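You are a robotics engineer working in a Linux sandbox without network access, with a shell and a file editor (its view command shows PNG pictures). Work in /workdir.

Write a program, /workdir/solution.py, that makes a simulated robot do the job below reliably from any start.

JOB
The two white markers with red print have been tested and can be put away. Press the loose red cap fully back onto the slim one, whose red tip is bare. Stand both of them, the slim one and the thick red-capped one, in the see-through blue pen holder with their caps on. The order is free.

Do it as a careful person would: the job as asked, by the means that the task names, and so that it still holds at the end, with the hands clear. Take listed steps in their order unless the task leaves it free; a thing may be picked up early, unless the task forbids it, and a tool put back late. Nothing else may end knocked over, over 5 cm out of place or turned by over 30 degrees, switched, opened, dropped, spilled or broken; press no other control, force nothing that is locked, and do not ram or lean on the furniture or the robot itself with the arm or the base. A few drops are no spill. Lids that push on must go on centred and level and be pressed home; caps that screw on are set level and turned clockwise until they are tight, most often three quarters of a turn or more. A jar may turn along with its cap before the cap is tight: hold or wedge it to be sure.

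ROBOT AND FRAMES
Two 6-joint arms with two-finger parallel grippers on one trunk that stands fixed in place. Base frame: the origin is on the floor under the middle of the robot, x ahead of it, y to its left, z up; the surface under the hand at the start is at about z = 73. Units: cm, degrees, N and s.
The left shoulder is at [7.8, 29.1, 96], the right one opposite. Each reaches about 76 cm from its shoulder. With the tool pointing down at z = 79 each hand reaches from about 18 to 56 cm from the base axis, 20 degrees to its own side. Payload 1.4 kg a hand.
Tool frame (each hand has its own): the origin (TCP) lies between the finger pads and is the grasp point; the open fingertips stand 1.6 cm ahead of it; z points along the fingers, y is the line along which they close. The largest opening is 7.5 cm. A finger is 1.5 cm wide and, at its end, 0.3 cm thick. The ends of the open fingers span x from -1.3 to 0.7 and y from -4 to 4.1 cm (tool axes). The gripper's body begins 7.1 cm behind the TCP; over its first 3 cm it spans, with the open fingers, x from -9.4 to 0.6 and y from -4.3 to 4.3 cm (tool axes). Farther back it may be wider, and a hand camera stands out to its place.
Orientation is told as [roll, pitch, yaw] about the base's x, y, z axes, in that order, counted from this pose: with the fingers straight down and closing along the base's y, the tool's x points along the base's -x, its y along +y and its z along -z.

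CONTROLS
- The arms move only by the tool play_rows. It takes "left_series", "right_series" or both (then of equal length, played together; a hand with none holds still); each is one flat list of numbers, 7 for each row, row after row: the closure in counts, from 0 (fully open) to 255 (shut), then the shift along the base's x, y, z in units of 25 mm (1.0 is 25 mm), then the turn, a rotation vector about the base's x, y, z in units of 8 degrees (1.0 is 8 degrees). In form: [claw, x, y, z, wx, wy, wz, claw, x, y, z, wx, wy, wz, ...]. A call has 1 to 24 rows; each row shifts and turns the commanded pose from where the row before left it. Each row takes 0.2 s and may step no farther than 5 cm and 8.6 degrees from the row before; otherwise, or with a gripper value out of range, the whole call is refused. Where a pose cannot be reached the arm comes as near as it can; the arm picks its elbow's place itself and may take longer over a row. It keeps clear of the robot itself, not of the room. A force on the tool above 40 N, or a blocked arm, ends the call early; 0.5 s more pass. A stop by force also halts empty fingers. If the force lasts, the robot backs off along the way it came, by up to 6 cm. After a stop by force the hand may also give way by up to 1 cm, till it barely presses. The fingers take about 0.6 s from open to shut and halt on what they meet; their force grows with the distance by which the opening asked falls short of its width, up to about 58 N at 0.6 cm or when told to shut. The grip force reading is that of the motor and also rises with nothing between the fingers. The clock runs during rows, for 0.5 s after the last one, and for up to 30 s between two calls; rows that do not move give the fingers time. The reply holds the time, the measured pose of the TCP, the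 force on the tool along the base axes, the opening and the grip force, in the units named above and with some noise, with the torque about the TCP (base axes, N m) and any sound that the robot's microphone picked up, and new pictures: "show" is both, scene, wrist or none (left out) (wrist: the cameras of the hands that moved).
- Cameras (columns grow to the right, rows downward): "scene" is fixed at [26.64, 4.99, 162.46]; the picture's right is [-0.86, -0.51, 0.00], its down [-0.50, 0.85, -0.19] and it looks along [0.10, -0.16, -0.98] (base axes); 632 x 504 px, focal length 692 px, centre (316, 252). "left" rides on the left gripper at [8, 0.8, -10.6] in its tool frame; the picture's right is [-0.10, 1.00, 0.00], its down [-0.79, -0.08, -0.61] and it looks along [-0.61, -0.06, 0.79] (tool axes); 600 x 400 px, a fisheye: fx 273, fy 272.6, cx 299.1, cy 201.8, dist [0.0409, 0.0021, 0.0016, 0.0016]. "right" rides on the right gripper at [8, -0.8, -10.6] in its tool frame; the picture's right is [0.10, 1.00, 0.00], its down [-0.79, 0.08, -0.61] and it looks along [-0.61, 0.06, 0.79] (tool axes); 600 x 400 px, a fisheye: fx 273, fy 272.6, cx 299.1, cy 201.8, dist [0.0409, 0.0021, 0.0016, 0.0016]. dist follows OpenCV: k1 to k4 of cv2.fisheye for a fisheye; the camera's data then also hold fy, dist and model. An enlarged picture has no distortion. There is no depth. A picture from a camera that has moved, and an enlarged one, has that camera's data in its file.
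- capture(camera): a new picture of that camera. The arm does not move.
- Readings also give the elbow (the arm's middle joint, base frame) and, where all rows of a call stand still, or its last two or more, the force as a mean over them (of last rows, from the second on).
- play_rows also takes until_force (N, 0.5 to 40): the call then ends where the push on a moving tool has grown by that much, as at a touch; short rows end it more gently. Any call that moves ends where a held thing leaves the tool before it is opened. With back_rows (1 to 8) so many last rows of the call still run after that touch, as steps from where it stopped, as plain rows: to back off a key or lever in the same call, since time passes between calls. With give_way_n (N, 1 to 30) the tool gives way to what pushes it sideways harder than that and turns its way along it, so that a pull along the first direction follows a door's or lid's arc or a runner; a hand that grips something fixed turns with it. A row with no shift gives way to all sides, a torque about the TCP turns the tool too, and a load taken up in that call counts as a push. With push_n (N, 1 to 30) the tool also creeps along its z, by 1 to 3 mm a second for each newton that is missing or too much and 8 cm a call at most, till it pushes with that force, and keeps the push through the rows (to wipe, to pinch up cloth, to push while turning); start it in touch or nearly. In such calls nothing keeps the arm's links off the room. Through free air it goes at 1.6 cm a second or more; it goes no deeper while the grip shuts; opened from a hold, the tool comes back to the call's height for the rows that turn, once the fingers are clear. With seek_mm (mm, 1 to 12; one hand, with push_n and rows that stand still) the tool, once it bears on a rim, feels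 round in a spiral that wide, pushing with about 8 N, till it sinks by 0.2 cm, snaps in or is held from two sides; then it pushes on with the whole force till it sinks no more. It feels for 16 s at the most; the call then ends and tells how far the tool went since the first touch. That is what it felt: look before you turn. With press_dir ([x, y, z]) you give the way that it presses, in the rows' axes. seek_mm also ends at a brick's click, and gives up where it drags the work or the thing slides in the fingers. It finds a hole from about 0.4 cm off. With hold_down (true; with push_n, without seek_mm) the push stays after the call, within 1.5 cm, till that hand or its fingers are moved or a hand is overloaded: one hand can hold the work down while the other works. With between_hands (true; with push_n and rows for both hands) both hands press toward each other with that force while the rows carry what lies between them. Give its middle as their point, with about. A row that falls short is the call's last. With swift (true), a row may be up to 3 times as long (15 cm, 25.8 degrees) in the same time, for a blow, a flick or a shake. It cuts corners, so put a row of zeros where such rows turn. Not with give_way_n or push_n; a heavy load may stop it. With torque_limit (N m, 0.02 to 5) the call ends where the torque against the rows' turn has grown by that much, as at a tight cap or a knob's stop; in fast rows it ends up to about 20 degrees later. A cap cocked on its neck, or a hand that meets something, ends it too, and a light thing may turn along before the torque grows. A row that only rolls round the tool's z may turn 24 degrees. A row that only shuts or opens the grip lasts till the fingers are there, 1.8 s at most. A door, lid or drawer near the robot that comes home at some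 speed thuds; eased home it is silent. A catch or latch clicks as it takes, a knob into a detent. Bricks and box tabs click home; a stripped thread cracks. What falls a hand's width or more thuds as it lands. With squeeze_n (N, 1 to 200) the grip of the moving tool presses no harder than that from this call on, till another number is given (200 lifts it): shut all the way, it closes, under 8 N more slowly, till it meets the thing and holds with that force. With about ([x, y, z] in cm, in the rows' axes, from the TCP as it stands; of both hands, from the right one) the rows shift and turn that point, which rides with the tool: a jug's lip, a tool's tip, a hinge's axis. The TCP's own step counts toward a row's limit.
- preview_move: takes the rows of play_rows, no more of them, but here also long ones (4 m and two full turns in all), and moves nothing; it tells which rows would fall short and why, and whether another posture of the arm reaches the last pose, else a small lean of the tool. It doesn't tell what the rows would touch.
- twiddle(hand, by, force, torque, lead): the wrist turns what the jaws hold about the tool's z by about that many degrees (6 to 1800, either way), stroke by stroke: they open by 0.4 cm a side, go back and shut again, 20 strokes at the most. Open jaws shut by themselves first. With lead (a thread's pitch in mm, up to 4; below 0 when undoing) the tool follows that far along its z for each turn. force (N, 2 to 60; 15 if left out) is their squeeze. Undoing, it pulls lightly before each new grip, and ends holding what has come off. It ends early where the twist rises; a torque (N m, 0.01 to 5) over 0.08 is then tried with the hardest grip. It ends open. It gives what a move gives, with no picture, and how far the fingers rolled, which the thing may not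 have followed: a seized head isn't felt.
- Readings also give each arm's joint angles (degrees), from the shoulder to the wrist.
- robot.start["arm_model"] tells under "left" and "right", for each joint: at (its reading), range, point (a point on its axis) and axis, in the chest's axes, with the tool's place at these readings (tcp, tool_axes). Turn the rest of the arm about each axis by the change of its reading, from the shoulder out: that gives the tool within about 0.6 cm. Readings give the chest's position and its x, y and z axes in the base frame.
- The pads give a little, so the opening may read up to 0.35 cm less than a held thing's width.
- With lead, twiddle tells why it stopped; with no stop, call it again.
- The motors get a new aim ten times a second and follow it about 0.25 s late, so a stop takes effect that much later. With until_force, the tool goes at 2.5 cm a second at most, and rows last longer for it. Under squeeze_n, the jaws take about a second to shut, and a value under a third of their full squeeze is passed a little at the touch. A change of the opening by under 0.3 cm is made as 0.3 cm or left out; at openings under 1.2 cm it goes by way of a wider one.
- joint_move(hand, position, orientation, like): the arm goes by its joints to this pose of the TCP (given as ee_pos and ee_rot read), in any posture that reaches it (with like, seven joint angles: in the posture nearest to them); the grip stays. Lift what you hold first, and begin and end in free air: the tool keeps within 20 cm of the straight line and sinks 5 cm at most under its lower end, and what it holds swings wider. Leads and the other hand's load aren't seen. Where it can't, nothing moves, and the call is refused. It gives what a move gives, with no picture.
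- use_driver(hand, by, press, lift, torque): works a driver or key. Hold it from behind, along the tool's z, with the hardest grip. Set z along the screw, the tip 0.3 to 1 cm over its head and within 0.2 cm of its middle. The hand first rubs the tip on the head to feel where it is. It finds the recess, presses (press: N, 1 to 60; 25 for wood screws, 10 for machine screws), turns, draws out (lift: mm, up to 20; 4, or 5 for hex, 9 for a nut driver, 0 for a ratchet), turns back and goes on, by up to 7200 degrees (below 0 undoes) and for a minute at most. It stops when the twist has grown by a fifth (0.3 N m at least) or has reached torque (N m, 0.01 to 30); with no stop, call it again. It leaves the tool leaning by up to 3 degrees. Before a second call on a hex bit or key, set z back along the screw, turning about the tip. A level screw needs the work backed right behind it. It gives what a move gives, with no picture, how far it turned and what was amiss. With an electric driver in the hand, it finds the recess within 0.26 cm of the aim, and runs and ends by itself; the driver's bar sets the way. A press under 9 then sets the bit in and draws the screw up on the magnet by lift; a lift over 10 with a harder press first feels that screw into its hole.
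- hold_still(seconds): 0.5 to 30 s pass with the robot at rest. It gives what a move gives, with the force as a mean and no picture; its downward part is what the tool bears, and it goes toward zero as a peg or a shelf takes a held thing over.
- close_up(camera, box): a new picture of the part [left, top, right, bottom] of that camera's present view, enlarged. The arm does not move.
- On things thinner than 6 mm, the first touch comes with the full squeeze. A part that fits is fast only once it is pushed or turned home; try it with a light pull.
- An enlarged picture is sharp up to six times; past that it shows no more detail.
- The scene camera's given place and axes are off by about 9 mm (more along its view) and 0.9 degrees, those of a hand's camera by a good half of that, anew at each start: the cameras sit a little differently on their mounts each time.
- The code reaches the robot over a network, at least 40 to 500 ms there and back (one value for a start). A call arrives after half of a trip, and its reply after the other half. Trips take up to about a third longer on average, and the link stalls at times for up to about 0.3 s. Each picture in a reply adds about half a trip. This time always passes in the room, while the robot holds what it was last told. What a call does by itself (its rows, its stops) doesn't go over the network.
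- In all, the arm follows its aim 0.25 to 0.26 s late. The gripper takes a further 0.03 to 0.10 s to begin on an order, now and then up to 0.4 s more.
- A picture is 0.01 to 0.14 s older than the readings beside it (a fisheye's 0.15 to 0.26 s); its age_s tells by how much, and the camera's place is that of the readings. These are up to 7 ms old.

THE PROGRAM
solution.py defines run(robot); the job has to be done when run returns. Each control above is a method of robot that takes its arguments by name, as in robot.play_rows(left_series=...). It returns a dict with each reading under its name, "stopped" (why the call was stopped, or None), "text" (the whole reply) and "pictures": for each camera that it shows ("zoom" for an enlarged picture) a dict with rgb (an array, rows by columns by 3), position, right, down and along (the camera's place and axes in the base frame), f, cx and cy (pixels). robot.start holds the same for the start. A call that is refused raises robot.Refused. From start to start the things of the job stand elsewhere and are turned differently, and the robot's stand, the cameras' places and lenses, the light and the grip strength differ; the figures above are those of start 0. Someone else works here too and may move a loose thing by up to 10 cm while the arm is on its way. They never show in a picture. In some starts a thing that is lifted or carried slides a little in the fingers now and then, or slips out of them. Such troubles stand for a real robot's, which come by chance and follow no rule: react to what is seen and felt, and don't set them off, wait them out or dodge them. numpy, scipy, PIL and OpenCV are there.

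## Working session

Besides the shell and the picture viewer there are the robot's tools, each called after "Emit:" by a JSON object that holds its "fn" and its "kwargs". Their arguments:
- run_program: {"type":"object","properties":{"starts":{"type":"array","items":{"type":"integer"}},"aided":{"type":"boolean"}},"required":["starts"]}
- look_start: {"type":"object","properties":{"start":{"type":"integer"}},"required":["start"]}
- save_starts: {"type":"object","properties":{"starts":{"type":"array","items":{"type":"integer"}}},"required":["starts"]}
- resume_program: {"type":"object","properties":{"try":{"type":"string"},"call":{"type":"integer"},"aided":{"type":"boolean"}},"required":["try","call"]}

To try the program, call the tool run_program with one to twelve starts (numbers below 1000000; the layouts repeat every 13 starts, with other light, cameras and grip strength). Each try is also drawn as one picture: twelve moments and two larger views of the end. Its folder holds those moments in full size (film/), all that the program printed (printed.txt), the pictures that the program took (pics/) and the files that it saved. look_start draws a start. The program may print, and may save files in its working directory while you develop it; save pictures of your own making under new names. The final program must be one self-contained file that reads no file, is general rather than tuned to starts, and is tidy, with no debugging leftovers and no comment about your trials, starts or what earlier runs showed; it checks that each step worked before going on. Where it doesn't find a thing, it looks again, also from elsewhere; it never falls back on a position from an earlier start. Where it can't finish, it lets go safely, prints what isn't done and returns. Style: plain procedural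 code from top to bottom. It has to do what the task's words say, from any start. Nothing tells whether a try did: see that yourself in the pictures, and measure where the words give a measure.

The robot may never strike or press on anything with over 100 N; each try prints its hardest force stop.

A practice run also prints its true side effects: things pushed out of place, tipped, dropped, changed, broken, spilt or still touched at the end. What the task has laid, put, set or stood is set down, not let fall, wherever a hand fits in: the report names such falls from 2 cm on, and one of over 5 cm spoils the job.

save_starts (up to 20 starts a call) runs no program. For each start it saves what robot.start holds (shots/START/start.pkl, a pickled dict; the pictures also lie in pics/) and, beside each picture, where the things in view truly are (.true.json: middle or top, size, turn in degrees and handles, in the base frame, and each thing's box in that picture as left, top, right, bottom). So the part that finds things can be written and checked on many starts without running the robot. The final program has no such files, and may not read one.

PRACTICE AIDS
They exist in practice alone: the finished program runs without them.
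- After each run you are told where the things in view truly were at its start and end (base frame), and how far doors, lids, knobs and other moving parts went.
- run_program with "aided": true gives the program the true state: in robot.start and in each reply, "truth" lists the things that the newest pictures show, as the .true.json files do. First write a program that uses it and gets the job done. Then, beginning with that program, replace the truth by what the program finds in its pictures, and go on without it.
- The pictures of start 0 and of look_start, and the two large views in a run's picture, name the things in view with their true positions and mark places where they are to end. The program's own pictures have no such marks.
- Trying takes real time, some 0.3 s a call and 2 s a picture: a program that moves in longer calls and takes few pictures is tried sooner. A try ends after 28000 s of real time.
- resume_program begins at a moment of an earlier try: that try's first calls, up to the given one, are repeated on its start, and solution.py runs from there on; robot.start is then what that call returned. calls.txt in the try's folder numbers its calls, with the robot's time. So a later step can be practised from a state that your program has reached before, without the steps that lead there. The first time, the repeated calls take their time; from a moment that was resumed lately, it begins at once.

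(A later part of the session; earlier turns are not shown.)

```bash
cd /workdir && cat src/f_job.py
```

```text
# ---------------------------------------------------------------- taking and putting down

def reach_for(hand, held, side):
    """Bring the open fingers round a thing on the desk by the hand's camera. Returns the pose there, or None."""
    thing, spheres = state["things"][held["name"]], hand_spheres(OPENING)
    tall = stands(thing) * (LENGTH[held["name"]] - pinched_at(held) - 1.5)  # the way down along a standing marker
    p, R = raised(placing_pose(held, thing["foot"], thing["axis"], side), 7 + tall)
    # Till its camera has seen the thing, the hand may be centimetres off, so it keeps away from the holder.
    away = unit(across(p - state["holder"]["top"], UP))
    aside = min((0, 1.5, 3), key=lambda d: risk(hand, (p + d * away, R), 0, spheres) + d / 15)
    set_opening(hand, OPENING)
    if not travel(hand, (p + aside * away, R)):
        return None
    looks = [(3 + tall, 1.3, [0.9, 0.5, 0.25, 0.12]), (1.5, 0.4, [0.4, 0.2, 0.1, 0.06]), (0, 0.3, [0.25, 0.12, 0.06])]
    for height, spread, bands in looks if stands(thing) else looks[:2]:
        view = look_closely(hand, ends(thing), 2.5 + 2 * spread)
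        shift = [0.6, spread, spread] if stands(thing) else [spread, spread, 0.6]
        swing = [3, 3] if stands(thing) else [2 + 2 * spread, 2]
        fits = [fit_thing(view, thing, shift, swing, some) for some in (bands, bands[-2:])]  # glare misleads wide bands
        thing = max(fits, key=lambda fit: fit["score"])
        debug("   pick", show(thing), "at", hand_pose(hand)[0], "aside", aside)
        pose = placing_pose(held, thing["foot"], thing["axis"], side)
        if thing["score"] < SEEN or not steer(hand, raised(pose, height), 1.5):
            return None
        if height < 2 and not settle(hand, raised(pose, height), 0.25, 3):
            return None
    if stands(thing):
        debug("   off", np.linalg.norm(pose[0] - hand_pose(hand)[0]))
        return pose if np.linalg.norm(pose[0] - hand_pose(hand)[0]) < 0.6 else None
    height = lower(hand, pose, 2.5)
    debug("   touch", height)
    return raised(pose, height) if height is not None and -2.3 < height < 1.45 else None


def fits_fingers(hand, name):
    """Are the fingers as far apart as this thing is thick?"""
    return abs(finger_gap(hand) - 2 * RADIUS[name] + 0.1) < 0.35


def pick(hand, held, side):
    """Take a thing off the desk with that grip."""
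    name, pose = held["name"], reach_for(hand, held, side)
    if pose:
        if name == "cap":
            grip(hand, 0, 20)
        grip(hand, 0)
    debug("   gap", finger_gap(hand))
    if not fits_fingers(hand, name):
        grip(hand, OPENING)
        rise(hand, 5)
        return False
    del state["things"][name]
    state["held"][hand] = held
    rise(hand, 4.5)
    if state["held"][hand] and not check_grip(hand, 0.25):
        set_down(hand, pose)
    return state["held"][hand] is not None


def set_down(hand, pose):
    """From just above the pose, lower the held thing till the desk bears it, let go and rise."""
    steer(hand, raised(pose, 1.8))
    lower(hand, pose, 1.5)
    debug("   set down", hand_pose(hand)[0][2] - pose[0][2])
    relax(hand)
    state["held"][hand] = None
    grip(hand, OPENING)
    rise(hand, 5)


def put_down(hand, grips):
    """Put the held thing on a free part of the desk, if possible where one of the grips can take it."""
    place = best_place(hand, grips)
    debug("put down", place and place[0])
    if place and travel(hand, raised(place[1], 4)):
        set_down(hand, place[1])
    return not state["held"][hand]


def take(name, grips):
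    """Take the thing with one of the grips. Where these are cramped, first move it to a better place."""
    thing = state["things"][name]
    grasp, easy = best_grasp(thing, grips), best_grasp(thing, moving_grips(thing))
    debug("take", name, grasp, "easy", easy and easy[0])
    if easy and (not grasp or grasp[0] > easy[0] + (3 if name == "cap" else 1)):
        debug("stage", name, easy)
        if not (pick(*easy[1:]) and put_down(easy[1], grips) and find_again([name])):
            return False
        grasp = best_grasp(state["things"][name], grips)
        debug("take", name, grasp)
    return bool(grasp) and pick(*grasp[1:])


def holding(name):
    """The hand that holds the thing, if any."""
    return next((hand for hand in HANDS if state["held"][hand] and state["held"][hand]["name"] == name), None)


def find_again(wanted, others=()):
    """Survey the desk for all that should lie on it, then for others. True if holder and wanted things are known."""
    names = [name for name in ("thick", "slim") if name not in state["stored"] and (name == "thick" or state["capped"])]
    names += [] if state["capped"] else ["bare", "cap"]
    survey([name for name in (*names, *others) if not holding(name)], [name for name in wanted if not holding(name)])
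    debug("SURVEY", state["holder"] and state["holder"]["top"], [show(t) for t in state["things"].values()])
    debug_truth("red ink", "slim permanent marker cap", "pen holder")
    return state["holder"] is not None and all(name in state["things"] or holding(name) for name in wanted)


# ---------------------------------------------------------------- the cap onto the slim marker

def take_marker_and_cap():
    """The cap into the left hand and the bare marker into the right."""
    if holding("bare") == "left" and not put_down("left", standing_grips("right", "bare")):
        return False
    if not find_again(["bare", "cap"]):
        return False
    state["snapped"] = False
    if not holding("cap") and not take("cap", capping_grips() if stands(state["things"]["cap"]) else righting_grips()):
        return False
    if holding("cap") == "right" or state["held"]["left"]["axis"][2] > -0.8:
        put_down(holding("cap"), capping_grips())
        return False
    park("left")
    return holding("cap") and (holding("bare") or take("bare", standing_grips("right", "bare")))


def stand_marker(spot, side):
    """Stand the bare marker on its butt, still in the right hand, so that the desk takes the push."""
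    if not (travel("right", raised(placing_pose(state["held"]["right"], spot, UP, side), 4.5)) and check_grip("right")):
        return False
    pose = placing_pose(state["held"]["right"], spot, UP, side)
    height = lower("right", pose, 2) if steer("right", raised(pose, 3)) else None
    debug("stand", height)
    return height is not None and height > -1.8


def bring_cap(side):
    """Bring the cap roughly over the nib, by the left hand's camera. Returns the marker as that camera has it."""
    marker = in_hand("right")
    pose = placing_pose(state["held"]["left"], along(marker, NIB + 3), UP, side)
    beyond = unit(across(-pose[1][:, 0], UP))  # from here the cap does not hide the nib from the camera
    if not (travel("left", (pose[0] + 1.2 * beyond, pose[1])) and check_grip("left")):
        return None
    view = look_closely("left", [along(marker, 8), along(marker, NIB)], 5)
    normal = np.cross(UP, along(marker, NIB) - view["position"])
    marker = fit_thing(view, marker, [0.9, 1.6, 1.6], [4, 2], [0.25, 0.15, 0.08, 0.05], normal, (CLEAR, NIB))
    debug("   nib for left", show(marker), "for right", show(in_hand("right")))
    if marker["score"] < SEEN:
        return None
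    pose = placing_pose(state["held"]["left"], along(marker, NIB + 2.2), UP, side)
    return marker if settle("left", pose, 0.3, 2) else None


def sight_of_cap(camera, marker, cap, mouth, spread):
    """The marker as that hand's camera sees it, and the sight of the cap's mouth from the marker's axis at `mouth`.

    What the camera's own hand holds is well known; the other is searched within spread. None if one is not seen."""
    view = look_closely(camera, [along(marker, CLEAR), along(cap, 2.5)], 1 + 2 * spread)
    normal = np.cross(UP, along(marker, mouth) - view["position"])
    own, foreign = ([0.2, 0.15, 0.1], [1.5, 1]), ([spread] * 3, [4, 2])
    bands = [0.25, 0.15, 0.08, 0.04]
    marker_spread = ([0.05, spread / 2, 0.05], [0.2, 0.2]) if mouth < NIB else own if camera == "right" else foreign
    if camera == "left" or mouth > NIB - 1:  # lower down, the cap and the fingers hide the marker from the right camera
        marker = fit_thing(view, marker, *marker_spread, bands, normal, (CLEAR, min(NIB, mouth - 0.6)))
    cap = fit_thing(view, cap, *(own if camera == "left" else foreign), bands, normal, (0, CLIP))
    debug("   sight", camera, show(marker), show(cap))
    if marker["score"] < AS_EXPECTED or cap["score"] < PARTLY_HIDDEN:
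        return None
    point = along(marker, mouth)
    ray = (point if camera == "left" else cap["foot"]) - view["position"]
    return marker, (ray, cap["foot"] - point, cap["axis"] - marker["axis"])


def thread_cap(marker_for_left):
    """Lead the cap's mouth over the nib, down the cone and onto the neck, sighting it with both cameras at each halt.

    Returns the marker's axis as the left hand has to follow it; None if the cap does not get onto the neck."""
    halts, tolerances = (NIB + 1, NIB - 0.5, NECK + 0.3, NECK - 0.6), (0.25, 0.15, 0.09)
    skew = np.zeros(3)  # how far the cap drifts aside for each centimetre that it rises
    mouth, halt, risen = NIB + 2.2, 0, 0.0
    cap = dict(in_hand("left"), foot=along(in_hand("right"), mouth))
    for i in range(20):
        right = sight_of_cap("right", in_hand("right"), cap, mouth, 0.3 if i else 0.7)
        left = sight_of_cap("left", marker_for_left, in_hand("left"), mouth, 0.3)
        if not (right and left):
            return None
        marker, marker_for_left, axis = right[0], left[0], right[0]["axis"]
        state["held"]["right"] = to_tool(marker, hand_pose("right"))
        offset, lean = offset_by_sights([right[1], left[1]], 0.1)
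        skew += across(along(marker, mouth) + offset - cap["foot"], axis) * risen / (risen ** 2 + 1.5)
        cap = make_thing("cap", along(marker, mouth) + offset, axis)
        mouth, miss, way = mouth + offset @ axis, across(offset, axis), unit(axis - skew)
        debug("thread", "halt", halt, "mouth", mouth, "miss", miss, np.linalg.norm(miss), "lean", angle(axis + lean, axis), "way", way)
        debug_truth("red ink slim permanent marker", "slim permanent marker cap")
        if mouth < NECK - 0.3:
            return way
        (p, R), pivot = hand_pose("left"), in_hand("left")["foot"]
        if halt < 2:  # lower down, too little of the marker shows to tell how the cap leans from it
            in_line = aligning(axis + lean, axis) @ R
        stuck = halt and mouth > halts[halt] + 0.3 or halt == 3
        straight = np.linalg.norm(turn_vector(in_line @ R.T)) < 3
        centred = not stuck and straight and np.linalg.norm(miss) < tolerances[halt]
        onward = centred and mouth < halts[halt] + 0.4
        halt += 1 if onward else -1 if stuck else 0
        pose = pivot + in_line @ R.T @ (p - pivot) - miss + (halts[halt] - mouth) * way, in_line
        if not (lower("left", pose, 0, way) is not None if onward else settle("left", pose, 0.06, 3)):
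            return None
        moved = in_hand("left")["foot"] - pivot
        risen = moved @ axis
        cap["foot"], mouth = cap["foot"] + moved + skew * risen, mouth + risen
    return None


def cap_on_marker():
    """The cap as the right hand's camera shows it on the marker in that hand; None if it is not there."""
    marker = in_hand("right")
    guess = make_thing("cap", along(marker, SHOULDER + 0.3), marker["axis"])
    view = look_closely("right", [along(marker, 8), along(guess, CAP_LENGTH)], 1)
    normal = np.cross(UP, guess["foot"] - view["position"])
    cap = fit_thing(view, guess, [0.5, 0.1, 0.1], [2, 1], [0.4, 0.2, 0.1, 0.05], normal)
    debug("   seat", show(cap), (cap["foot"] - marker["foot"]) @ marker["axis"])
    return cap if cap["score"] > AS_EXPECTED else None


def press_cap(way):
    """Push the cap along the marker's axis, harder step by step till it is heard to snap, and ease off again."""
    p, R = hand_pose("left")
    if lower("left", (p - 0.7 * way, R), 0, way) is None:
        return
    start, mouth, drift = hand_pose("left"), in_hand("left")["foot"], np.zeros(3)
    for force in (7, 14, 21, 28):
        offset = start[0] - hand_pose("left")[0]
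        drift += 0.5 * across(offset, way)
        pushed = push("left", (start[0] + drift - way * (offset @ way), start[1]), mouth, -force * way)
        debug("   press", force, hand_pose("left")[0] - start[0], "F", state["reply"]["left_ft_force"], "R", hand_pose("right")[0])
        if not pushed or state["snapped"] and force > 20:
            break
    push("left", (start[0] - way * ((start[0] - hand_pose("left")[0]) @ way) / 2, start[1]), mouth, 0 * way)


def join_cap_and_marker():
    """With both in hand: stand the marker, press the cap on, and let go of the cap if it has snapped home."""
    plan = best_capping()
    debug("capping", plan)
    if not plan:
        put_down("right", standing_grips("right", "bare"))
        return
    _, spot, marker_side, cap_side = plan
    if not stand_marker(spot, marker_side):
        return
    debug_save("align", plan=plan)
    marker = bring_cap(cap_side)
    way = marker and thread_cap(marker)
    if way is not None:
        press_cap(way)
    if state["snapped"]:
        state["held"]["left"] = None
        grip("left", OPENING)
    rise("left", 5.5, 1.0)
    debug_truth("red ink slim permanent marker", "slim permanent marker cap")
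    loose = not state["snapped"] and not holding("cap") and holding("bare") and cap_on_marker()
    if loose:  # the cap has slid out of the fingers onto the neck
        state["things"]["cap"] = loose
        pick("left", capping_grips()[0][2], cap_side)


def cap_marker():
    """One attempt to press the cap onto the slim marker."""
    if take_marker_and_cap():
        join_cap_and_marker()
    park("left")
    state["capped"] = state["snapped"] and (not holding("bare") or cap_on_marker() is not None)
    if state["capped"] and holding("bare"):
        state["held"]["right"]["name"] = "slim"
    return state["capped"]


# ---------------------------------------------------------------- a marker into the holder

def reach_for_marker(hand, held, side):
    """Bring the open fingers round the cap of the marker that the other hand holds upright. True if they are there."""
    giver = other_hand(hand)
    marker = in_hand(giver)
    set_opening(hand, OPENING + 0.5)
    if not travel(hand, drawn_back(placing_pose(held, marker["foot"], marker["axis"], side), 8)):
        return False
    view = look_closely(hand, [along(marker, 7), ends(marker)[1]], 6)
    normal = np.cross(UP, ends(marker)[1] - view["position"])
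    upper_part = CLEAR, LENGTH[held["name"]]
    marker = fit_thing(view, marker, [0.8, 1.8, 1.6], [4, 1], [0.9, 0.5, 0.25, 0.12], normal, upper_part)
    debug("   offered", show(marker), "for giver", show(in_hand(giver)))
    for distance, spread in ((4, 0.8), (1.5, 0.3), (0, 0.2)):
        if marker["score"] < SEEN or not state["held"][giver]:
            return False
        view = look_closely(hand, ends(marker), 2)
        marker = fit_thing(view, marker, [0.3, 0.3, spread], [2, 6 * spread], [0.3, 0.15, 0.08], normal, None, 11.5)
        pose = placing_pose(held, marker["foot"], marker["axis"], side)
        debug("   take over", show(marker), "at", hand_pose(hand)[0])
        if marker["score"] < SEEN or not settle(hand, drawn_back(pose, distance), 0.2 + distance / 10):
            return False
    debug("   off", np.linalg.norm(pose[0] - hand_pose(hand)[0]))
    return np.linalg.norm(pose[0] - hand_pose(hand)[0]) < 0.6


def hand_over(taker, held):
    """Pass a marker from the hand that has its middle to the taker, from which it then hangs by its cap."""
    giver, plan = other_hand(taker), best_handover(taker, held)
    debug("handover", plan and [plan[0], plan[1][0], plan[2]], held)
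    if not plan:
        put_down(giver, standing_grips(giver, held["name"]))
        return False
    if not (travel(giver, plan[1]) and check_grip(giver)):
        return False
    debug_save("handover", plan=plan)
    if reach_for_marker(taker, held, plan[2]):
        grip(taker, 0)
    debug("   gap", finger_gap(taker))
    if fits_fingers(taker, held["name"]):
        state["held"][giver], state["held"][taker] = None, held
    free = giver if state["held"][taker] else taker
    grip(free, OPENING)
    steer(free, drawn_back(hand_pose(free), 5))
    return check_grip(taker, 0.15)


def take_by_cap(name):
    """Get the marker to hang by its cap from a hand that reaches the holder."""
    plan = storing_grip(name)
    if not plan:
        return False
    _, taker, held = plan
    grips = standing_grips(other_hand(taker), name)
    if holding(name) == taker:
        return hangs(taker) or (put_down(taker, grips) and find_again([name]) and take_by_cap(name))
    return (holding(name) or take(name, grips)) and hand_over(taker, held)


def sight_of_holder(hand, offset):
    """The other hand's sight of the carried marker's butt from a compartment's mouth; None if it does not see both."""
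    marker, known = in_hand(hand), state["holder"]
    view = look_closely(other_hand(hand), [known["top"], along(marker, 9)], 7)
    holder = fit_holder(view, known["top"], 7, 3, known["spin"])
    seen = fit_upright_marker(view, dict(marker, foot=marker["foot"] + 0.5 * (holder["top"] - known["top"])))
    debug("   watch", holder, show(seen), "own", show(marker))
    debug_truth("red ink", "pen holder")
    if holder["score"] < FOUND or seen["score"] < AS_EXPECTED or np.linalg.norm(seen["foot"] - holder["top"]) > 12.5:
        return None
    upright = aligning(holder["axis"], UP)
    miss = upright @ (seen["foot"] - holder["top"]) - turn(UP, holder["spin"] - known["spin"]) @ offset
    return upright @ (seen["foot"] - view["position"]), miss, upright @ seen["axis"] - UP


def enter_holder(hand, offset, side, watch_poses):
    """Bring the marker's butt through a compartment's mouth. Returns the pose for the butt at the rim, or None."""
    for _ in range(3):
        sights = [travel(other_hand(hand), pose) and sight_of_holder(hand, offset) for pose in watch_poses]
        if not all(sights) or not state["held"][hand]:
            return None
        watch_poses = watch_poses[::-1]
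        miss, lean = offset_by_sights(sights, 0.4)
        butt = in_hand(hand)["foot"]
        if np.linalg.norm((butt - miss - state["holder"]["top"] - offset)[:2]) > 4:
            return None
        for part in (1, 0.5, 0):  # the lean is taken out as far as the arm reaches
            held = to_tool(make_thing(state["held"][hand]["name"], butt, UP + part * lean), hand_pose(hand))
            pose = placing_pose(held, butt - miss, UP, side)
            if min(joint_margin(hand, raised(pose, height)) for height in (miss[2], HOLDER_FLOOR - RIM)) > 0:
                break
        debug("   part", part)
        if not (steer(hand, raised(pose, max(miss[2], 1.5))) and settle(hand, raised(pose, 1.5), 0.25, 2)):
            return None
        sight = state["held"][hand] and sight_of_holder(hand, offset)
        if not sight:
            return None
        expected = to_base(held, hand_pose(hand))["foot"] - to_base(held, pose)["foot"]
        surprise = across(sight[1] - expected, unit(sight[0]))
        debug("enter", "miss", miss, "surprise", surprise)
        if np.linalg.norm(surprise) < 0.9:
            pose = pose[0] - surprise, pose[1]
            height = lower(hand, pose, 1.8, UP, 0.5)
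            debug("   rim", height)
            debug_truth("red ink", "pen holder")
            if height is None or height < -1.5:
                return height and pose
            rise(hand, 2)
    return None


def stand_in_holder(hand, bottom):
    """Lower the marker to the holder's floor, let go and draw back. False if it does not get down."""
    for height in (6.5, 4, 1.5):
        if not steer(hand, raised(bottom, height)) or hand_pose(hand)[0][2] > bottom[0][2] + height + 0.8:
            break
    lower(hand, bottom, 1.5)
    debug("   floor", hand_pose(hand)[0][2] - bottom[0][2])
    debug_truth("red ink", "pen holder")
    if state["held"][hand] and hand_pose(hand)[0][2] > bottom[0][2] + 1.1 + 0.2 * state["failures"]:
        return False
    relax(hand)
    state["held"][hand] = None
    grip(hand, OPENING - 0.8)
    steer(hand, raised(drawn_back(hand_pose(hand), 5), 1))
    return True


def seen_in_holder(camera, name, offset):
    """Does the camera show the marker's cap standing out of that compartment?"""
    known, depth = state["holder"], RIM - HOLDER_FLOOR
    view = look_closely(camera, [known["top"], known["top"] + 4 * UP], 7)
    holder = fit_holder(view, known["top"], 7, 3, known["spin"])
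    mouth = holder["top"] + offset
    guess = make_thing(name, mouth - depth * holder["axis"], holder["axis"])
    normal = unit(np.cross(UP, mouth - view["position"]))
    fit = fit_thing(view, guess, [0.3, 0.6, 0.6], [5, 4], [0.5, 0.25, 0.12], normal, (depth, LENGTH[name]))
    debug("   in holder", camera, holder["score"], show(fit), (along(fit, depth) - mouth) @ normal, (along(fit, depth) - mouth)[2])
    return min(holder["score"], fit["score"]) > FOUND and abs((along(fit, depth) - mouth) @ normal) < 2


def fallen_into_holder(name):
    """Does a cap stand out of a compartment that should be empty? Then the missing marker counts as stored there."""
    for spot in red_spots(look("scene"), RIM + 2):
        place = across(spot - state["holder"]["top"], UP)
        offset = min(compartments(state["holder"]), key=lambda o: np.linalg.norm(o - place))
        limit = min([2.8] + [np.linalg.norm(used - place) for used in state["stored"].values()])
        if np.linalg.norm(offset - place) < limit and seen_in_holder("scene", name, offset):
            state["stored"][name] = offset
            debug("FALLEN IN", name, offset)
            return True
    return False


def store_marker(name):
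    """One attempt to stand a capped marker in the holder."""
    if not (holding(name) and state["holder"] or find_again([name])):
        return state["holder"] and fallen_into_holder(name)
    if not (take_by_cap(name) and find_again([]) and holding(name)):
        return False
    hand = holding(name)
    watcher = other_hand(hand)
    plan = best_insertion(hand, state["held"][hand])
    debug("insertion", hand, plan)
    if plan:
        _, offset, side = plan
        butt = state["holder"]["top"] + offset + (7.5 if state["stored"] else 5) * UP
        over = placing_pose(state["held"][hand], butt, UP, side)
        plan = best_lookouts(watcher, over)
        debug("lookouts", plan and [plan[0], plan[1][0], plan[2][0]])
    if not (plan and travel(hand, over) and check_grip(hand)):
        return False
    debug_save("insert", plan=plan)
    set_opening(watcher, 7.5)
    at_rim = enter_holder(hand, offset, side, plan[1:])
    released = at_rim and stand_in_holder(hand, raised(at_rim, HOLDER_FLOOR - RIM))
    if released:
        state["stored"][name] = offset
    elif state["held"][hand]:
        rise(hand, max(0.0, over[0][2] - hand_pose(hand)[0][2]))
    confirmed = released and seen_in_holder(watcher, name, offset)
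    park(watcher)
    return confirmed or (released and name not in look_for_strays([name]))


def look_for_strays(names):
    """Which of these markers lie on the desk after all? They no longer count as stored."""
    find_again([], names)
    strays = [name for name in names if name in state["things"]]
    for name in strays:
        del state["stored"][name]
    return strays
```

```bash
cd /workdir && cat src/d_look.py; tail -60 runs/040_start738/calls.txt | cut -c1-200
```

```text
# ---------------------------------------------------------------- looking

def mounted_view(camera, picture):
    """The view of a new picture, from where its camera truly sits."""
    view = make_view(picture)
    if camera in HANDS:
        view["position"] += hand_pose(camera)[1] @ state["mount"][camera]
    return view


def look(camera):
    reply = state["robot"].capture(camera=camera)
    debug_count(reply)
    return mounted_view(camera, reply["pictures"][camera])


def camera_view(camera, pose=None):
    """A camera's data as it stands now, or with its hand at that pose."""
    view = state["cameras"][camera]
    if camera not in HANDS:
        return view
    (p, R), (offset, axes) = pose or hand_pose(camera), state["lens"][camera]
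    right, down, ahead = axes @ R.T
    return dict(view, position=p + R @ offset, right=right, down=down, along=ahead)


def look_closely(camera, points, margin):
    """An enlarged view of these points, with margin (cm) all round; the plain view if they fill it."""
    view, points = camera_view(camera), np.array(points)
    pixels, size = project(view, points), np.array(view["rgb"].shape[1::-1])
    pad = margin / pixel_size(view, points.mean(0))
    low, high = np.maximum(pixels.min(0) - pad, 0), np.minimum(pixels.max(0) + pad, size)
    if np.min(high - low) < 12 or np.max(high - low) > 330:
        return look(camera)
    reply = state["robot"].close_up(camera=camera, box=[int(v) for v in (*low, *high)])
    debug_count(reply)
    return mounted_view(camera, reply["pictures"]["zoom"])


def viewing_pose(hand, target, bearing, slope, distance):
    """The pose from which the hand's camera sees the target along that bearing, looking down at that slope."""
    def sight(degrees):
        return heading(bearing) * np.cos(np.radians(degrees)) - UP * np.sin(np.radians(degrees))

    offset, axes = state["lens"][hand]
    ahead, right = sight(slope - 20), heading(bearing + 90)
    R = Rotation.from_matrix(np.array([right, np.cross(ahead, right), ahead]).T @ axes).as_matrix()
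    return target - distance * sight(slope) - R @ offset, R


def on_desk(thing, view):
    """The thing slid along the line of sight to where it rests on the desk."""
    name, ray = thing["name"], middle(thing) - view["position"]
    height, axis = (LENGTH[name] / 2, UP) if stands(thing) else (RADIUS[name], unit(across(thing["axis"], UP)))
    centre = view["position"] + ray * (DESK + height - view["position"][2]) / ray[2]
    return make_thing(name, centre - axis * LENGTH[name] / 2, axis, thing["score"])


def is_taken(view, guess):
    """Is the guess's red part just the sight of another thing that is known?"""
    pixel = project(view, along(guess, LENGTH[guess["name"]] - (0.4 if guess["name"] == "bare" else 2.1)))
    known = [ends(thing) for thing in state["things"].values()]
    known += [ends(in_hand(hand)) for hand in HANDS if state["held"][hand]]
    reaches = [1.3] * len(known)
    if state["holder"] and (state["stored"] or stands(guess)):
        known.append([state["holder"]["top"] - 8 * UP, state["holder"]["top"] + 2 * UP])
        reaches.append(HOLDER_RADIUS + 0.5)
    return any(segment_distance(pixel, *project(view, segment)) * pixel_size(view, segment[1]) < reach
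               for segment, reach in zip(known, reaches))


def credit(view, fit):
    """The fit's score, made comparable between a standing cap and a lying one.

    From straight above, a standing cap's outline also fits into a lying cap; from aslant, the two may look alike."""
    steepness = unit(view["position"] - fit["foot"])[2]
    return fit["score"] + stands(fit) * (0.05 - 0.15 * ramp(steepness, 0.76, 0.84))


def mistaken(view, fit):
    """Does the other capped marker's outline fit the picture better?"""
    rival = {"thick": "slim", "slim": "thick"}.get(fit["name"])
    if not (rival and state["capped"] and fit["score"] > FOUND):
        return False
    return fit_thing(view, dict(fit, name=rival), [0.3, 0.2, 0.8], [2, 2], [0.2, 0.1])["score"] > fit["score"]


def best_fit(camera, view, guesses):
    """Look closely at the likeliest guesses. Returns the thing that fits best; None if none fits well."""
    guesses = [guess for guess in guesses if guess["score"] > 0.2 and not is_taken(view, guess)]
    fits = []
    for guess in sorted(guesses, key=lambda guess: -guess["score"])[:4]:
        is_cap = guess["name"] == "cap"
        if len(fits) >= (2 if is_cap else 1) and max(fit["score"] for fit in fits) > SURE:
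            break
        close = look_closely(camera, ends(guess), 2.5)
        fit = fit_thing(close, guess, [0.6, 0.5, 0.8], [2 if stands(guess) else 6, 2], [0.4, 0.2, 0.1])
        if is_taken(view, fit) or mistaken(close, fit):
            debug("   mistaken", show(fit))
            continue
        fits.append(on_desk(mouth_first(close, fit) if is_cap and not stands(fit) else fit, close))
        if is_cap and stands(fit):
            fits[-1]["clip"] = clip_direction(close, fit)
            debug("   clip", fits[-1]["clip"])
        debug("   find", camera, "rough", guess["score"], show(fits[-1]))
    return max((fit for fit in fits if fit["score"] > FOUND), key=lambda fit: credit(view, fit), default=None)


def find_thing(camera, view, name):
    """The thing as it lies or stands on the desk; None if this camera does not show it."""
    lying = rough_guesses(view, name, False)
    if name == "cap":
        return best_fit(camera, view, lying + rough_guesses(view, name, True))
    return best_fit(camera, view, lying) or best_fit(camera, view, rough_guesses(view, name, True))


def find_holder(camera, view):
    for spot in blue_spots(view):
        close = look_closely(camera, [spot], 9)
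        holder = fit_holder(close, spot, 4, 3 if camera in HANDS else 0.7)
        debug("   holder", holder)
        if holder["score"] > FOUND:
            ray = holder["top"] - close["position"]
            return dict(holder, top=holder["top"] + ray * (RIM - holder["top"][2]) / ray[2])
    return None


def lookouts():
    """Poses from which the hands' cameras see the working part of the desk."""
    sights = [("right", 46, -12, 20), ("left", 46, 8, -25), ("right", 34, 0, 70), ("left", 34, 0, -70),
              ("right", 56, -8, 25), ("left", 54, 18, -10)]
    return [(hand, viewing_pose(hand, np.array([x, y, DESK]), bearing, 60, 32)) for hand, x, y, bearing in sights]


def note_things(camera, names):
    """Look for these things, and for the holder if it is missing. Returns the view and the names of those not seen."""
    view, missing = look(camera), []
    state["holder"] = state["holder"] or find_holder(camera, view)
    for name in names:
        known = state["things"].pop(name, None)
        thing = find_thing(camera, view, name)
        missing += [] if thing else [name]
        if thing or known:
            state["things"][name] = thing or known
    return view, missing


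def survey(names, wanted):
    """Look for the holder and these things with the scene camera, then with the free hands' for wanted ones.

    That is for those that are missing, and for all after tries have failed, since the scene camera may mistake one."""
    for hand in HANDS:
        park(hand)
    state["things"], state["holder"] = {}, None
    view, missing = note_things("scene", names)
    state["free"] = free_desk(view, state["things"].values())
    doubted = [name for name in wanted if name in missing or state["failures"] in (2, 3)]
    for hand, pose in lookouts():
        if (doubted or not state["holder"]) and not state["held"][hand] and travel(hand, pose):
            _, doubted = note_things(hand, doubted)
            park(hand)


def check_grip(hand, sideways=0.07):
    """Measure how the held thing sits in the fingers. False if it is not there."""
    if not state["held"][hand]:
        return False
    pose = hand_pose(hand)
    guess = to_base(state["held"][hand], pose)
    view = look_closely(hand, ends(guess), 2)
    span, depth, swing = ((0, CLIP), 0.1, 1) if guess["name"] == "cap" else (None, 0.2, 2)
    bands = [0.4, 0.2, 0.1, 0.05]
    fit = fit_thing(view, guess, [0.6, sideways, depth], [6 * sideways, swing], bands, pose[1][:, 1], span)
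    debug("   grip", hand, state["held"][hand], "->", to_tool(fit, pose), "gap", finger_gap(hand))
    if fit["score"] > AS_EXPECTED:
        state["held"][hand] = to_tool(fit, pose)
    return fit["score"] > AS_EXPECTED


def offset_by_sights(sights, doubt):
    """How one upright thing is offset from another and how it leans from it, out of two views.

    Each sight (line of sight, offset, lean) counts only across its line. doubt draws the lean toward none."""
    rows, offsets, leans = [], [], []
    for ray, offset, lean in sights:
        _, upward, sideways = frame(unit(ray), UP).T
        rows += [sideways, 0.3 * upward]
        offsets += [row @ offset for row in rows[-2:]]
        leans.append(sideways @ lean)
    offset = np.linalg.lstsq(np.array(rows), np.array(offsets), rcond=None)[0]
    lean = np.linalg.lstsq(np.r_[rows[::2], doubt * np.eye(3)], np.r_[leans, 0, 0, 0], rcond=None)[0]
    debug("   offset", offset, "resid", np.array(rows) @ offset - offsets, "tilts", np.degrees(leans), "lean", np.degrees(lean))
    return offset, lean
282 321.2 s close_up
283 321.7 s close_up
284 322.1 s close_up
285 322.7 s capture
286 322.9 s close_up
287 323.5 s close_up
288 323.8 s close_up
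289 324.3 s close_up
290 324.7 s close_up
291 327.0 s play_rows
292 327.1 s capture
293 327.6 s close_up
294 328.0 s close_up
295 328.4 s close_up
296 328.7 s close_up
297 329.2 s close_up
298 329.5 s close_up
299 329.9 s close_up
300 332.1 s play_rows
301 334.3 s play_rows
302 334.4 s capture
303 334.9 s close_up
304 337.4 s play_rows
305 339.8 s play_rows
306 339.9 s capture
307 340.1 s close_up
308 340.5 s close_up
309 343.2 s play_rows
310 345.6 s play_rows
311 345.7 s capture
312 348.2 s play_rows
313 351.2 s play_rows
314 351.3 s capture
315 351.8 s close_up
316 352.2 s close_up
317 352.5 s close_up
318 352.9 s close_up
319 353.2 s close_up
320 353.6 s close_up
321 354.0 s close_up
322 357.4 s play_rows
323 359.6 s play_rows
324 359.7 s capture
325 362.0 s play_rows
326 362.1 s capture
327 362.3 s close_up
328 362.7 s capture
329 362.9 s close_up
330 363.6 s close_up
331 364.0 s close_up
332 364.4 s close_up
333 364.7 s close_up
334 365.1 s close_up
335 365.6 s close_up
336 366.0 s close_up
337 366.6 s close_up
338 366.9 s close_up
339 367.4 s close_up
340 367.8 s close_up
341 368.2 s close_up
```

View /workdir/runs/040_start738/film.png

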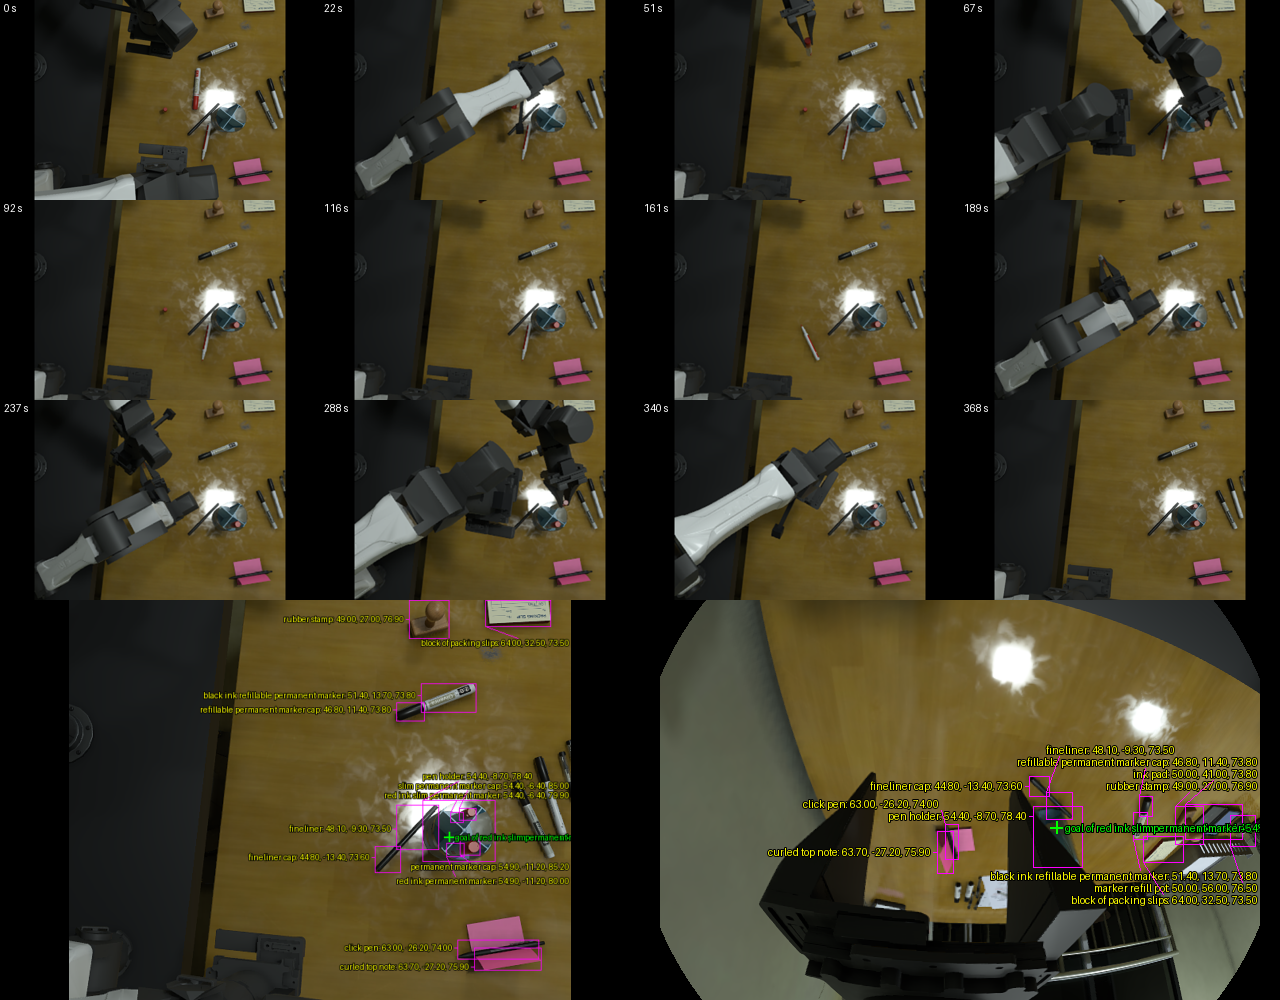

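```bash
cd /workdir && cp solution.py solution_run040.py && ./build.sh && cat src/dbg.py && cat dev/log.sh && cat src/a_base.py
```

```text
1936 solution.py

np.set_printoptions(precision=2, suppress=True, linewidth=200)
import re
VERBOSE = [0]
FITDIR = [""]
def debug(*a):
    with open("log.txt" if not FITDIR[0] else "/dev/stdout", "a") as f:
        print(f"[{state['reply']['time']:.0f}|{state.get('calls', 0)}]", *[np.round(x, 2) if isinstance(x, (float, np.floating)) else re.sub(r"(\d\.\d\d)\d+", r"\1", re.sub(r"np.float64|array|'|\n *", "", str(x))) for x in a], file=f)
def debug_count(reply=None):
    state["calls"] = state.get("calls", 0) + 1
    if reply is not None:
        state["truth"] = reply.get("truth", [])
def debug_reply(hand, r):
    debug_count()
    if r["stopped"]:
        debug("STOP", r["stopped"])
    if state["calls"] == 1:
        debug("KEYS", list(r))
    extra = [l for l in r["text"].split("\n") if not l.startswith(("time", "left_", "right_", "stops so far", "chest", "left joints", "right joints"))]
    if extra:
        debug("TEXT", extra)
    if VERBOSE[0]:
        p, R = hand_pose(hand); pc, Rc = state["aim"][hand]
        debug("   ", hand, p, "lag", p - pc, turn_vector(R @ Rc.T), "F", np.array(r[hand + "_ft_force"]), "gap", r[hand + "_finger_gap"])
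def debug_verbose(v):
    VERBOSE[0] = v
def show(t):
    return t and f"{t['name']} mid {middle(t)} axis {t['axis']} score {t['score']:.2f}"
def debug_fit(view, things, tag):
    im = np.ascontiguousarray(view["rgb"][:, :, ::-1]).copy()
    im = np.clip(im.astype(float) * min(2.0, 130 / view["level"]), 0, 255).astype(np.uint8)
    for t in things:
        if "top" in t:
            pts = t["top"] + cross_marks() @ (aligning(UP, t["axis"]) @ turn(UP, t["spin"])).T
        else:
            pr = outline(t["name"], 0.3)
            c = t["foot"] + pr[:, :1] * t["axis"]; d = unit(c - view["position"]); n = unit(np.cross(t["axis"], d)); f = np.cross(t["axis"], n)
            away = np.where((pr[:, 5] > 0) | (pr[:, 3] * (d @ t["axis"]) > 0), 1, -1)
            pts = c + pr[:, 1:2] * (pr[:, 2:3] * n + (np.abs(pr[:, 3]) * away)[:, None] * f)
        for u, v in project(view, pts):
            if abs(u) < 5000 and abs(v) < 5000:
                cv2.circle(im, (int(u * 16), int(v * 16)), 18, (0, 255, 0), -1, cv2.LINE_AA, 4)
    n = FITDIR[1] = FITDIR[1] + 1
    cv2.putText(im, f"{n} c{state.get('calls', 0)} " + tag + " " + " ".join(f"{t['score']:.2f}" for t in things), (5, im.shape[0] - 8), 0, 0.8, (0, 255, 255), 2)
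    cv2.imwrite(f"{FITDIR[0]}fit_{n:03d}_{tag}.jpg", im)
FITDIR.append(0)
def debug_truth(*names):
    short = {"red ink permanent marker": "thick", "red ink slim permanent marker": "slim", "slim permanent marker cap": "cap", "pen holder": "holder"}
    out = [f"{short[t['name']]} {t['centre']} y{t['yaw']:.0f} t{t['tilt']}" for t in state.get("truth", []) if t["name"] in short and any(n in t["name"] for n in names) and "centre" in t and (t["centre"][0] < 58.5 or "cap" not in t["name"])]
    if out:
        debug("TRUTH", "; ".join(out))
def debug_save(tag, **more):
    import pickle
    keep = {k: v for k, v in state.items() if k not in ("robot", "view", "reply", "truth")}
    pickle.dump(dict(keep, **more), open(f"state_{state.get('calls', 0):03d}_{tag}.pkl", "wb"))

EDGES = [None]
def debug_edges(*a):
    EDGES[0] = a

def debug_args(view, *a):
    import pickle
    if not FITDIR[0]:
        pickle.dump((np.array(view["position"]), float(view["cx"]), float(view["f"]), int(view["rgb"][::7, ::7].astype(int).sum()), a), open(f"arg_{FITDIR[1] + 1:03d}.pkl", "wb"))
def debug_steer(hand, pose, start):
    if VERBOSE[0] >= 0:
        p, R = hand_pose(hand)
        debug("      steer", hand[0], "by", pose[0] - start[0], "off", p - pose[0], round(float(np.linalg.norm(turn_vector(R @ pose[1].T))), 1), "lag", state["aim"][hand][0] - p, "w", np.round(np.diff(state["slack"][hand], axis=0)[0], 1), "Fz", state["reply"][hand + "_ft_force"][2])
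#!/bin/bash
f=$(ls runs/$1/log.txt runs/$1/*/log.txt runs/$1/printed.txt 2>/dev/null | head -1)
grep -v "steer\|KEYS\|stops so far: ., the hardest at .. N.$\|find scene\|   holder {\| seam \| watch \|travel" $f | sed 's/name: //g; s/, score: 1.0//g; s/axis: //g; s/foot: //g; s/[()]//g; s/  */ /g' | cut -c1-${2:-200}
"""Cap the slim red marker, and stand it and the thick red marker in the blue pen holder.

Things are found by fitting their outlines to pictures: roughly from the scene camera, finely from the hands' cameras.
To cap the slim marker, the right hand stands it on the desk and the left hand threads the cap on and presses it home.
To store a marker, one hand offers it upright, and the other takes it by the cap and lowers it into a compartment.

Lengths are in cm and angles in degrees. A pose is (position, rotation matrix); a thing has a name, a foot and an axis.
"""
import cv2
import numpy as np
from scipy.spatial.transform import Rotation

UP = np.array([0.0, 0.0, 1.0])
DOWN = np.diag([-1.0, 1.0, -1.0])  # the tool's axes with the fingers straight down

# The robot.
HANDS = ("left", "right")
LEFTWARD = {"left": 1, "right": -1}
JOINTS = [0, 1, 3, 4, 5, 6]  # those of the arm model that move
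SLACK = np.array([0.4, 1.0, 0.9, 0.8, 0.4, 0.3])  # degrees of aim that friction takes from a joint that turns back
STIFFNESS = np.array([80.0, 80.0, 80.0, 10.0, 10.0, 10.0])  # of the joints, N m per radian
PAD = np.array([-0.3, 0.0, 1.0])  # tool frame: where the fingertips hold a round thing
OPENING = 4.0  # of the fingers, to take a thing or let it go
SAG = 1.5  # a hand may hang this much lower than it reads
BLOCKED = 3.0  # a hand that trails its aim by more than this is held up

# The edge of a fully open finger as the hand's camera sees it, in the tool frame.
FINGER = np.array([(0.85, 5.73, -4.81), (0.9, 4.32, -1.61), (0.88, 3.88, 1.03), (0.72, 3.68, 1.21),
                   (-0.25, 3.63, 1.04), (-1.99, 3.67, -0.86), (-4.0, 3.78, -3.32)])

# The workplace and the things.
DESK = 73.0
PLATE_EDGE, PLATE_TOP = 18.5, 85.0  # the plate that the arms stand on, with room to spare
RIGHT_LIMIT = -41.5  # the hands stay left of this, off the wall
HOLDER_RADIUS, RIM, HOLDER_FLOOR = 4.45, DESK + 10.9, DESK + 0.4
SPOKES, SPOKE_LENGTH = np.array([0.0, 90.0, 174.3, 264.7]), 4.2  # the top edges of the holder's dividers
CAP_LENGTH, CLIP = 4.3, 1.3  # the pocket clip begins this far from the cap's mouth
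CLEAR, SHOULDER, NECK, NIB = 8.7, 9.3, 10.5, 12.7  # slim marker, from its butt; CLEAR is just past the fingers

# Round things as pieces (from, to, radius at from, radius at to, colour), butt or mouth first.
RED, PALE, EITHER = 0, 1, 2
SLIM_BODY = [(0.0, 0.45, 0.57, 0.57, PALE), (0.45, 8.7, 0.65, 0.65, EITHER), (8.7, SHOULDER, 0.65, 0.65, PALE)]
SHAPES = {
    "bare": SLIM_BODY + [(SHOULDER, 9.7, 0.47, 0.47, PALE), (9.7, 9.95, 0.52, 0.52, PALE),
                         (9.95, NECK, 0.47, 0.47, PALE), (NECK, 11.3, 0.47, 0.31, PALE),
                         (11.3, 11.83, 0.31, 0.3, PALE), (11.83, NIB, 0.14, 0.1, RED)],
    "slim": SLIM_BODY + [(SHOULDER, SHOULDER + CAP_LENGTH, 0.69, 0.635, RED)],
    "thick": [(0.0, 0.6, 0.77, 0.77, PALE), (0.6, 3.0, 0.84, 0.84, EITHER), (3.0, 9.4, 0.84, 0.84, PALE),
              (9.4, 13.85, 0.89, 0.825, RED)],
    "cap": [(0.0, CAP_LENGTH, 0.69, 0.635, RED)],
}
LENGTH = {name: pieces[-1][1] for name, pieces in SHAPES.items()}
RADIUS = {"bare": 0.65, "slim": 0.65, "thick": 0.85, "cap": 0.66}

# How well an outline has to fit a picture, from 0 to 1.
SURE, FOUND, SEEN, AS_EXPECTED, PARTLY_HIDDEN = 0.7, 0.6, 0.45, 0.3, 0.22

ROUNDS, TRIES = 2, 6  # through the whole job, and for each step in a round

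state = {}  # what the program knows as it goes; see begin()


# ---------------------------------------------------------------- geometry

def unit(v):
    v = np.asarray(v, float)
    return v / (np.linalg.norm(v, axis=-1, keepdims=True) + 1e-12)


def turn(axis, degrees):
    return Rotation.from_rotvec(unit(axis) * np.radians(degrees)).as_matrix()


def turn_vector(R):
    return np.degrees(Rotation.from_matrix(R).as_rotvec())


def heading(degrees):
    a = np.radians(degrees)
    return np.stack([np.cos(a), np.sin(a), np.zeros_like(a)], -1)


def azimuth(v):
    return float(np.degrees(np.arctan2(v[1], v[0])))


def angle(a, b):
    return float(np.degrees(np.arccos(np.clip(unit(a) @ unit(b), -1, 1))))


def across(v, axis):
    """The part of v that is square to the unit vector axis."""
    return v - axis * np.sum(v * axis, -1, keepdims=True)


def frame(axis, normal):
    """Columns: the axis, the normal made square to it, and the third direction."""
    normal = unit(across(np.asarray(normal, float), axis))
    return np.c_[axis, normal, np.cross(axis, normal)]


def aligning(a, b):
    """The least rotation that takes direction a to direction b."""
    return turn(np.cross(a, b) + 1e-12, angle(a, b))


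def ramp(v, low, high):
    return np.clip((v - low) / (high - low), 0, 1)


def segment_distance(points, a, b):
    t = np.clip((points - a) @ (b - a) / ((b - a) @ (b - a) + 1e-9), 0, 1)
    return np.linalg.norm(points - a - t[..., None] * (b - a), axis=-1)


def make_thing(name, foot, axis, score=1.0):
    return {"name": name, "foot": np.array(foot, float), "axis": unit(axis), "score": score}


def along(thing, s):
    return thing["foot"] + thing["axis"] * s


def middle(thing):
    return along(thing, LENGTH[thing["name"]] / 2)


def ends(thing):
    return [thing["foot"], along(thing, LENGTH[thing["name"]])]


def stands(thing):
    return abs(thing["axis"][2]) > 0.7


def to_base(thing, pose):
    return dict(thing, foot=pose[0] + pose[1] @ thing["foot"], axis=pose[1] @ thing["axis"])


def to_tool(thing, pose):
    return dict(thing, foot=pose[1].T @ (thing["foot"] - pose[0]), axis=pose[1].T @ thing["axis"])
```

Emit:
{"fn": "run_program", "kwargs": {"starts": [738]}}

```text
start 738: the program ran to its end; ended at 451 s after 424 calls; force stops 0; side effects: none; picture: runs/041_start738/film.png
truly, at the start (base frame, cm): red ink permanent marker middle [44.8, 0.4, 73.8], turned 179.0 degrees; pen holder top [54.2, -9.3, 73.4], turned -69.0 degrees; red ink slim permanent marker middle [49.0, -17.3, 73.6], turned 172.0 degrees; slim permanent marker cap middle [34.9, -8.0, 75.1], turned 180.0 degrees; fineliner cap middle [44.8, -13.4, 73.6], turned -39.0 degrees; refillable permanent marker cap middle [46.8, 11.4, 73.8], turned 117.0 degrees; permanent marker cap middle [44.7, -4.7, 73.8], turned 179.0 degrees; fineliner middle [48.1, -9.4, 73.5], turned -39.0 degrees; pen holder middle [54.2, -9.3, 78.4], turned -69.0 degrees;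 black ink refillable permanent marker middle [51.4, 13.7, 73.8], turned 117.0 degrees; rubber stamp middle [49.0, 27.0, 76.9], turned -160.0 degrees; curled top note middle [63.7, -27.2, 75.9], its own corners [[68.0, -26.7, 79.0], [59.6, -28.8, 79.0], [59.8, -29.6, 73.6], [68.2, -27.5, 73.6]], 36% lying open; click pen middle [63.0, -26.2, 74.0], turned 104.0 degrees; sticky note pad middle [63.2, -25.2, 73.3], turned -166.0 degrees
truly, at the end (base frame, cm): red ink permanent marker middle [55.1, -11.9, 80.0], turned 81.0 degrees; pen holder top [54.3, -9.2, 73.4], turned -69.0 degrees; red ink slim permanent marker middle [54.1, -6.9, 79.9], turned 106.0 degrees; rubber stamp middle [49.0, 27.0, 76.9], turned -160.0 degrees; fineliner cap middle [44.8, -13.4, 73.6], turned -39.0 degrees; ink pad middle [50.0, 41.0, 73.8], turned 180.0 degrees; refillable permanent marker cap middle [46.8, 11.4, 73.8], turned 117.0 degrees; permanent marker cap middle [55.2, -11.9, 85.2], turned 81.0 degrees; slim permanent marker cap middle [54.0, -6.9, 85.0], turned -136.0 degrees; black ink refillable permanent marker middle [51.4, 13.7, 73.8], turned 117.0 degrees; fineliner middle [48.1, -9.4, 73.5], turned -39.0 degrees; pen holder middle [54.3, -9.2, 78.4], turned -69.0 degrees; marker refill pot middle [50.0, 56.0, 76.5], turned -120.0 degrees; curled top note middle [63.7, -27.2, 75.9], its own corners [[68.0, -26.7, 79.0], [59.6, -28.8, 79.0], [59.8, -29.6, 73.6], [68.2, -27.5, 73.6]], 36% lying open; click pen middle [63.0, -26.2, 74.0], turned 104.0 degrees; sticky note pad middle [63.2, -25.2, 73.3], turned -166.0 degrees
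truly, parts that move: click pen button slides from 0 (shut) to 8 (open) mm: -0 at the start, -0 to -0 on the way, -0 at the end
Not done: the slim marker does not stand in the holder.
```

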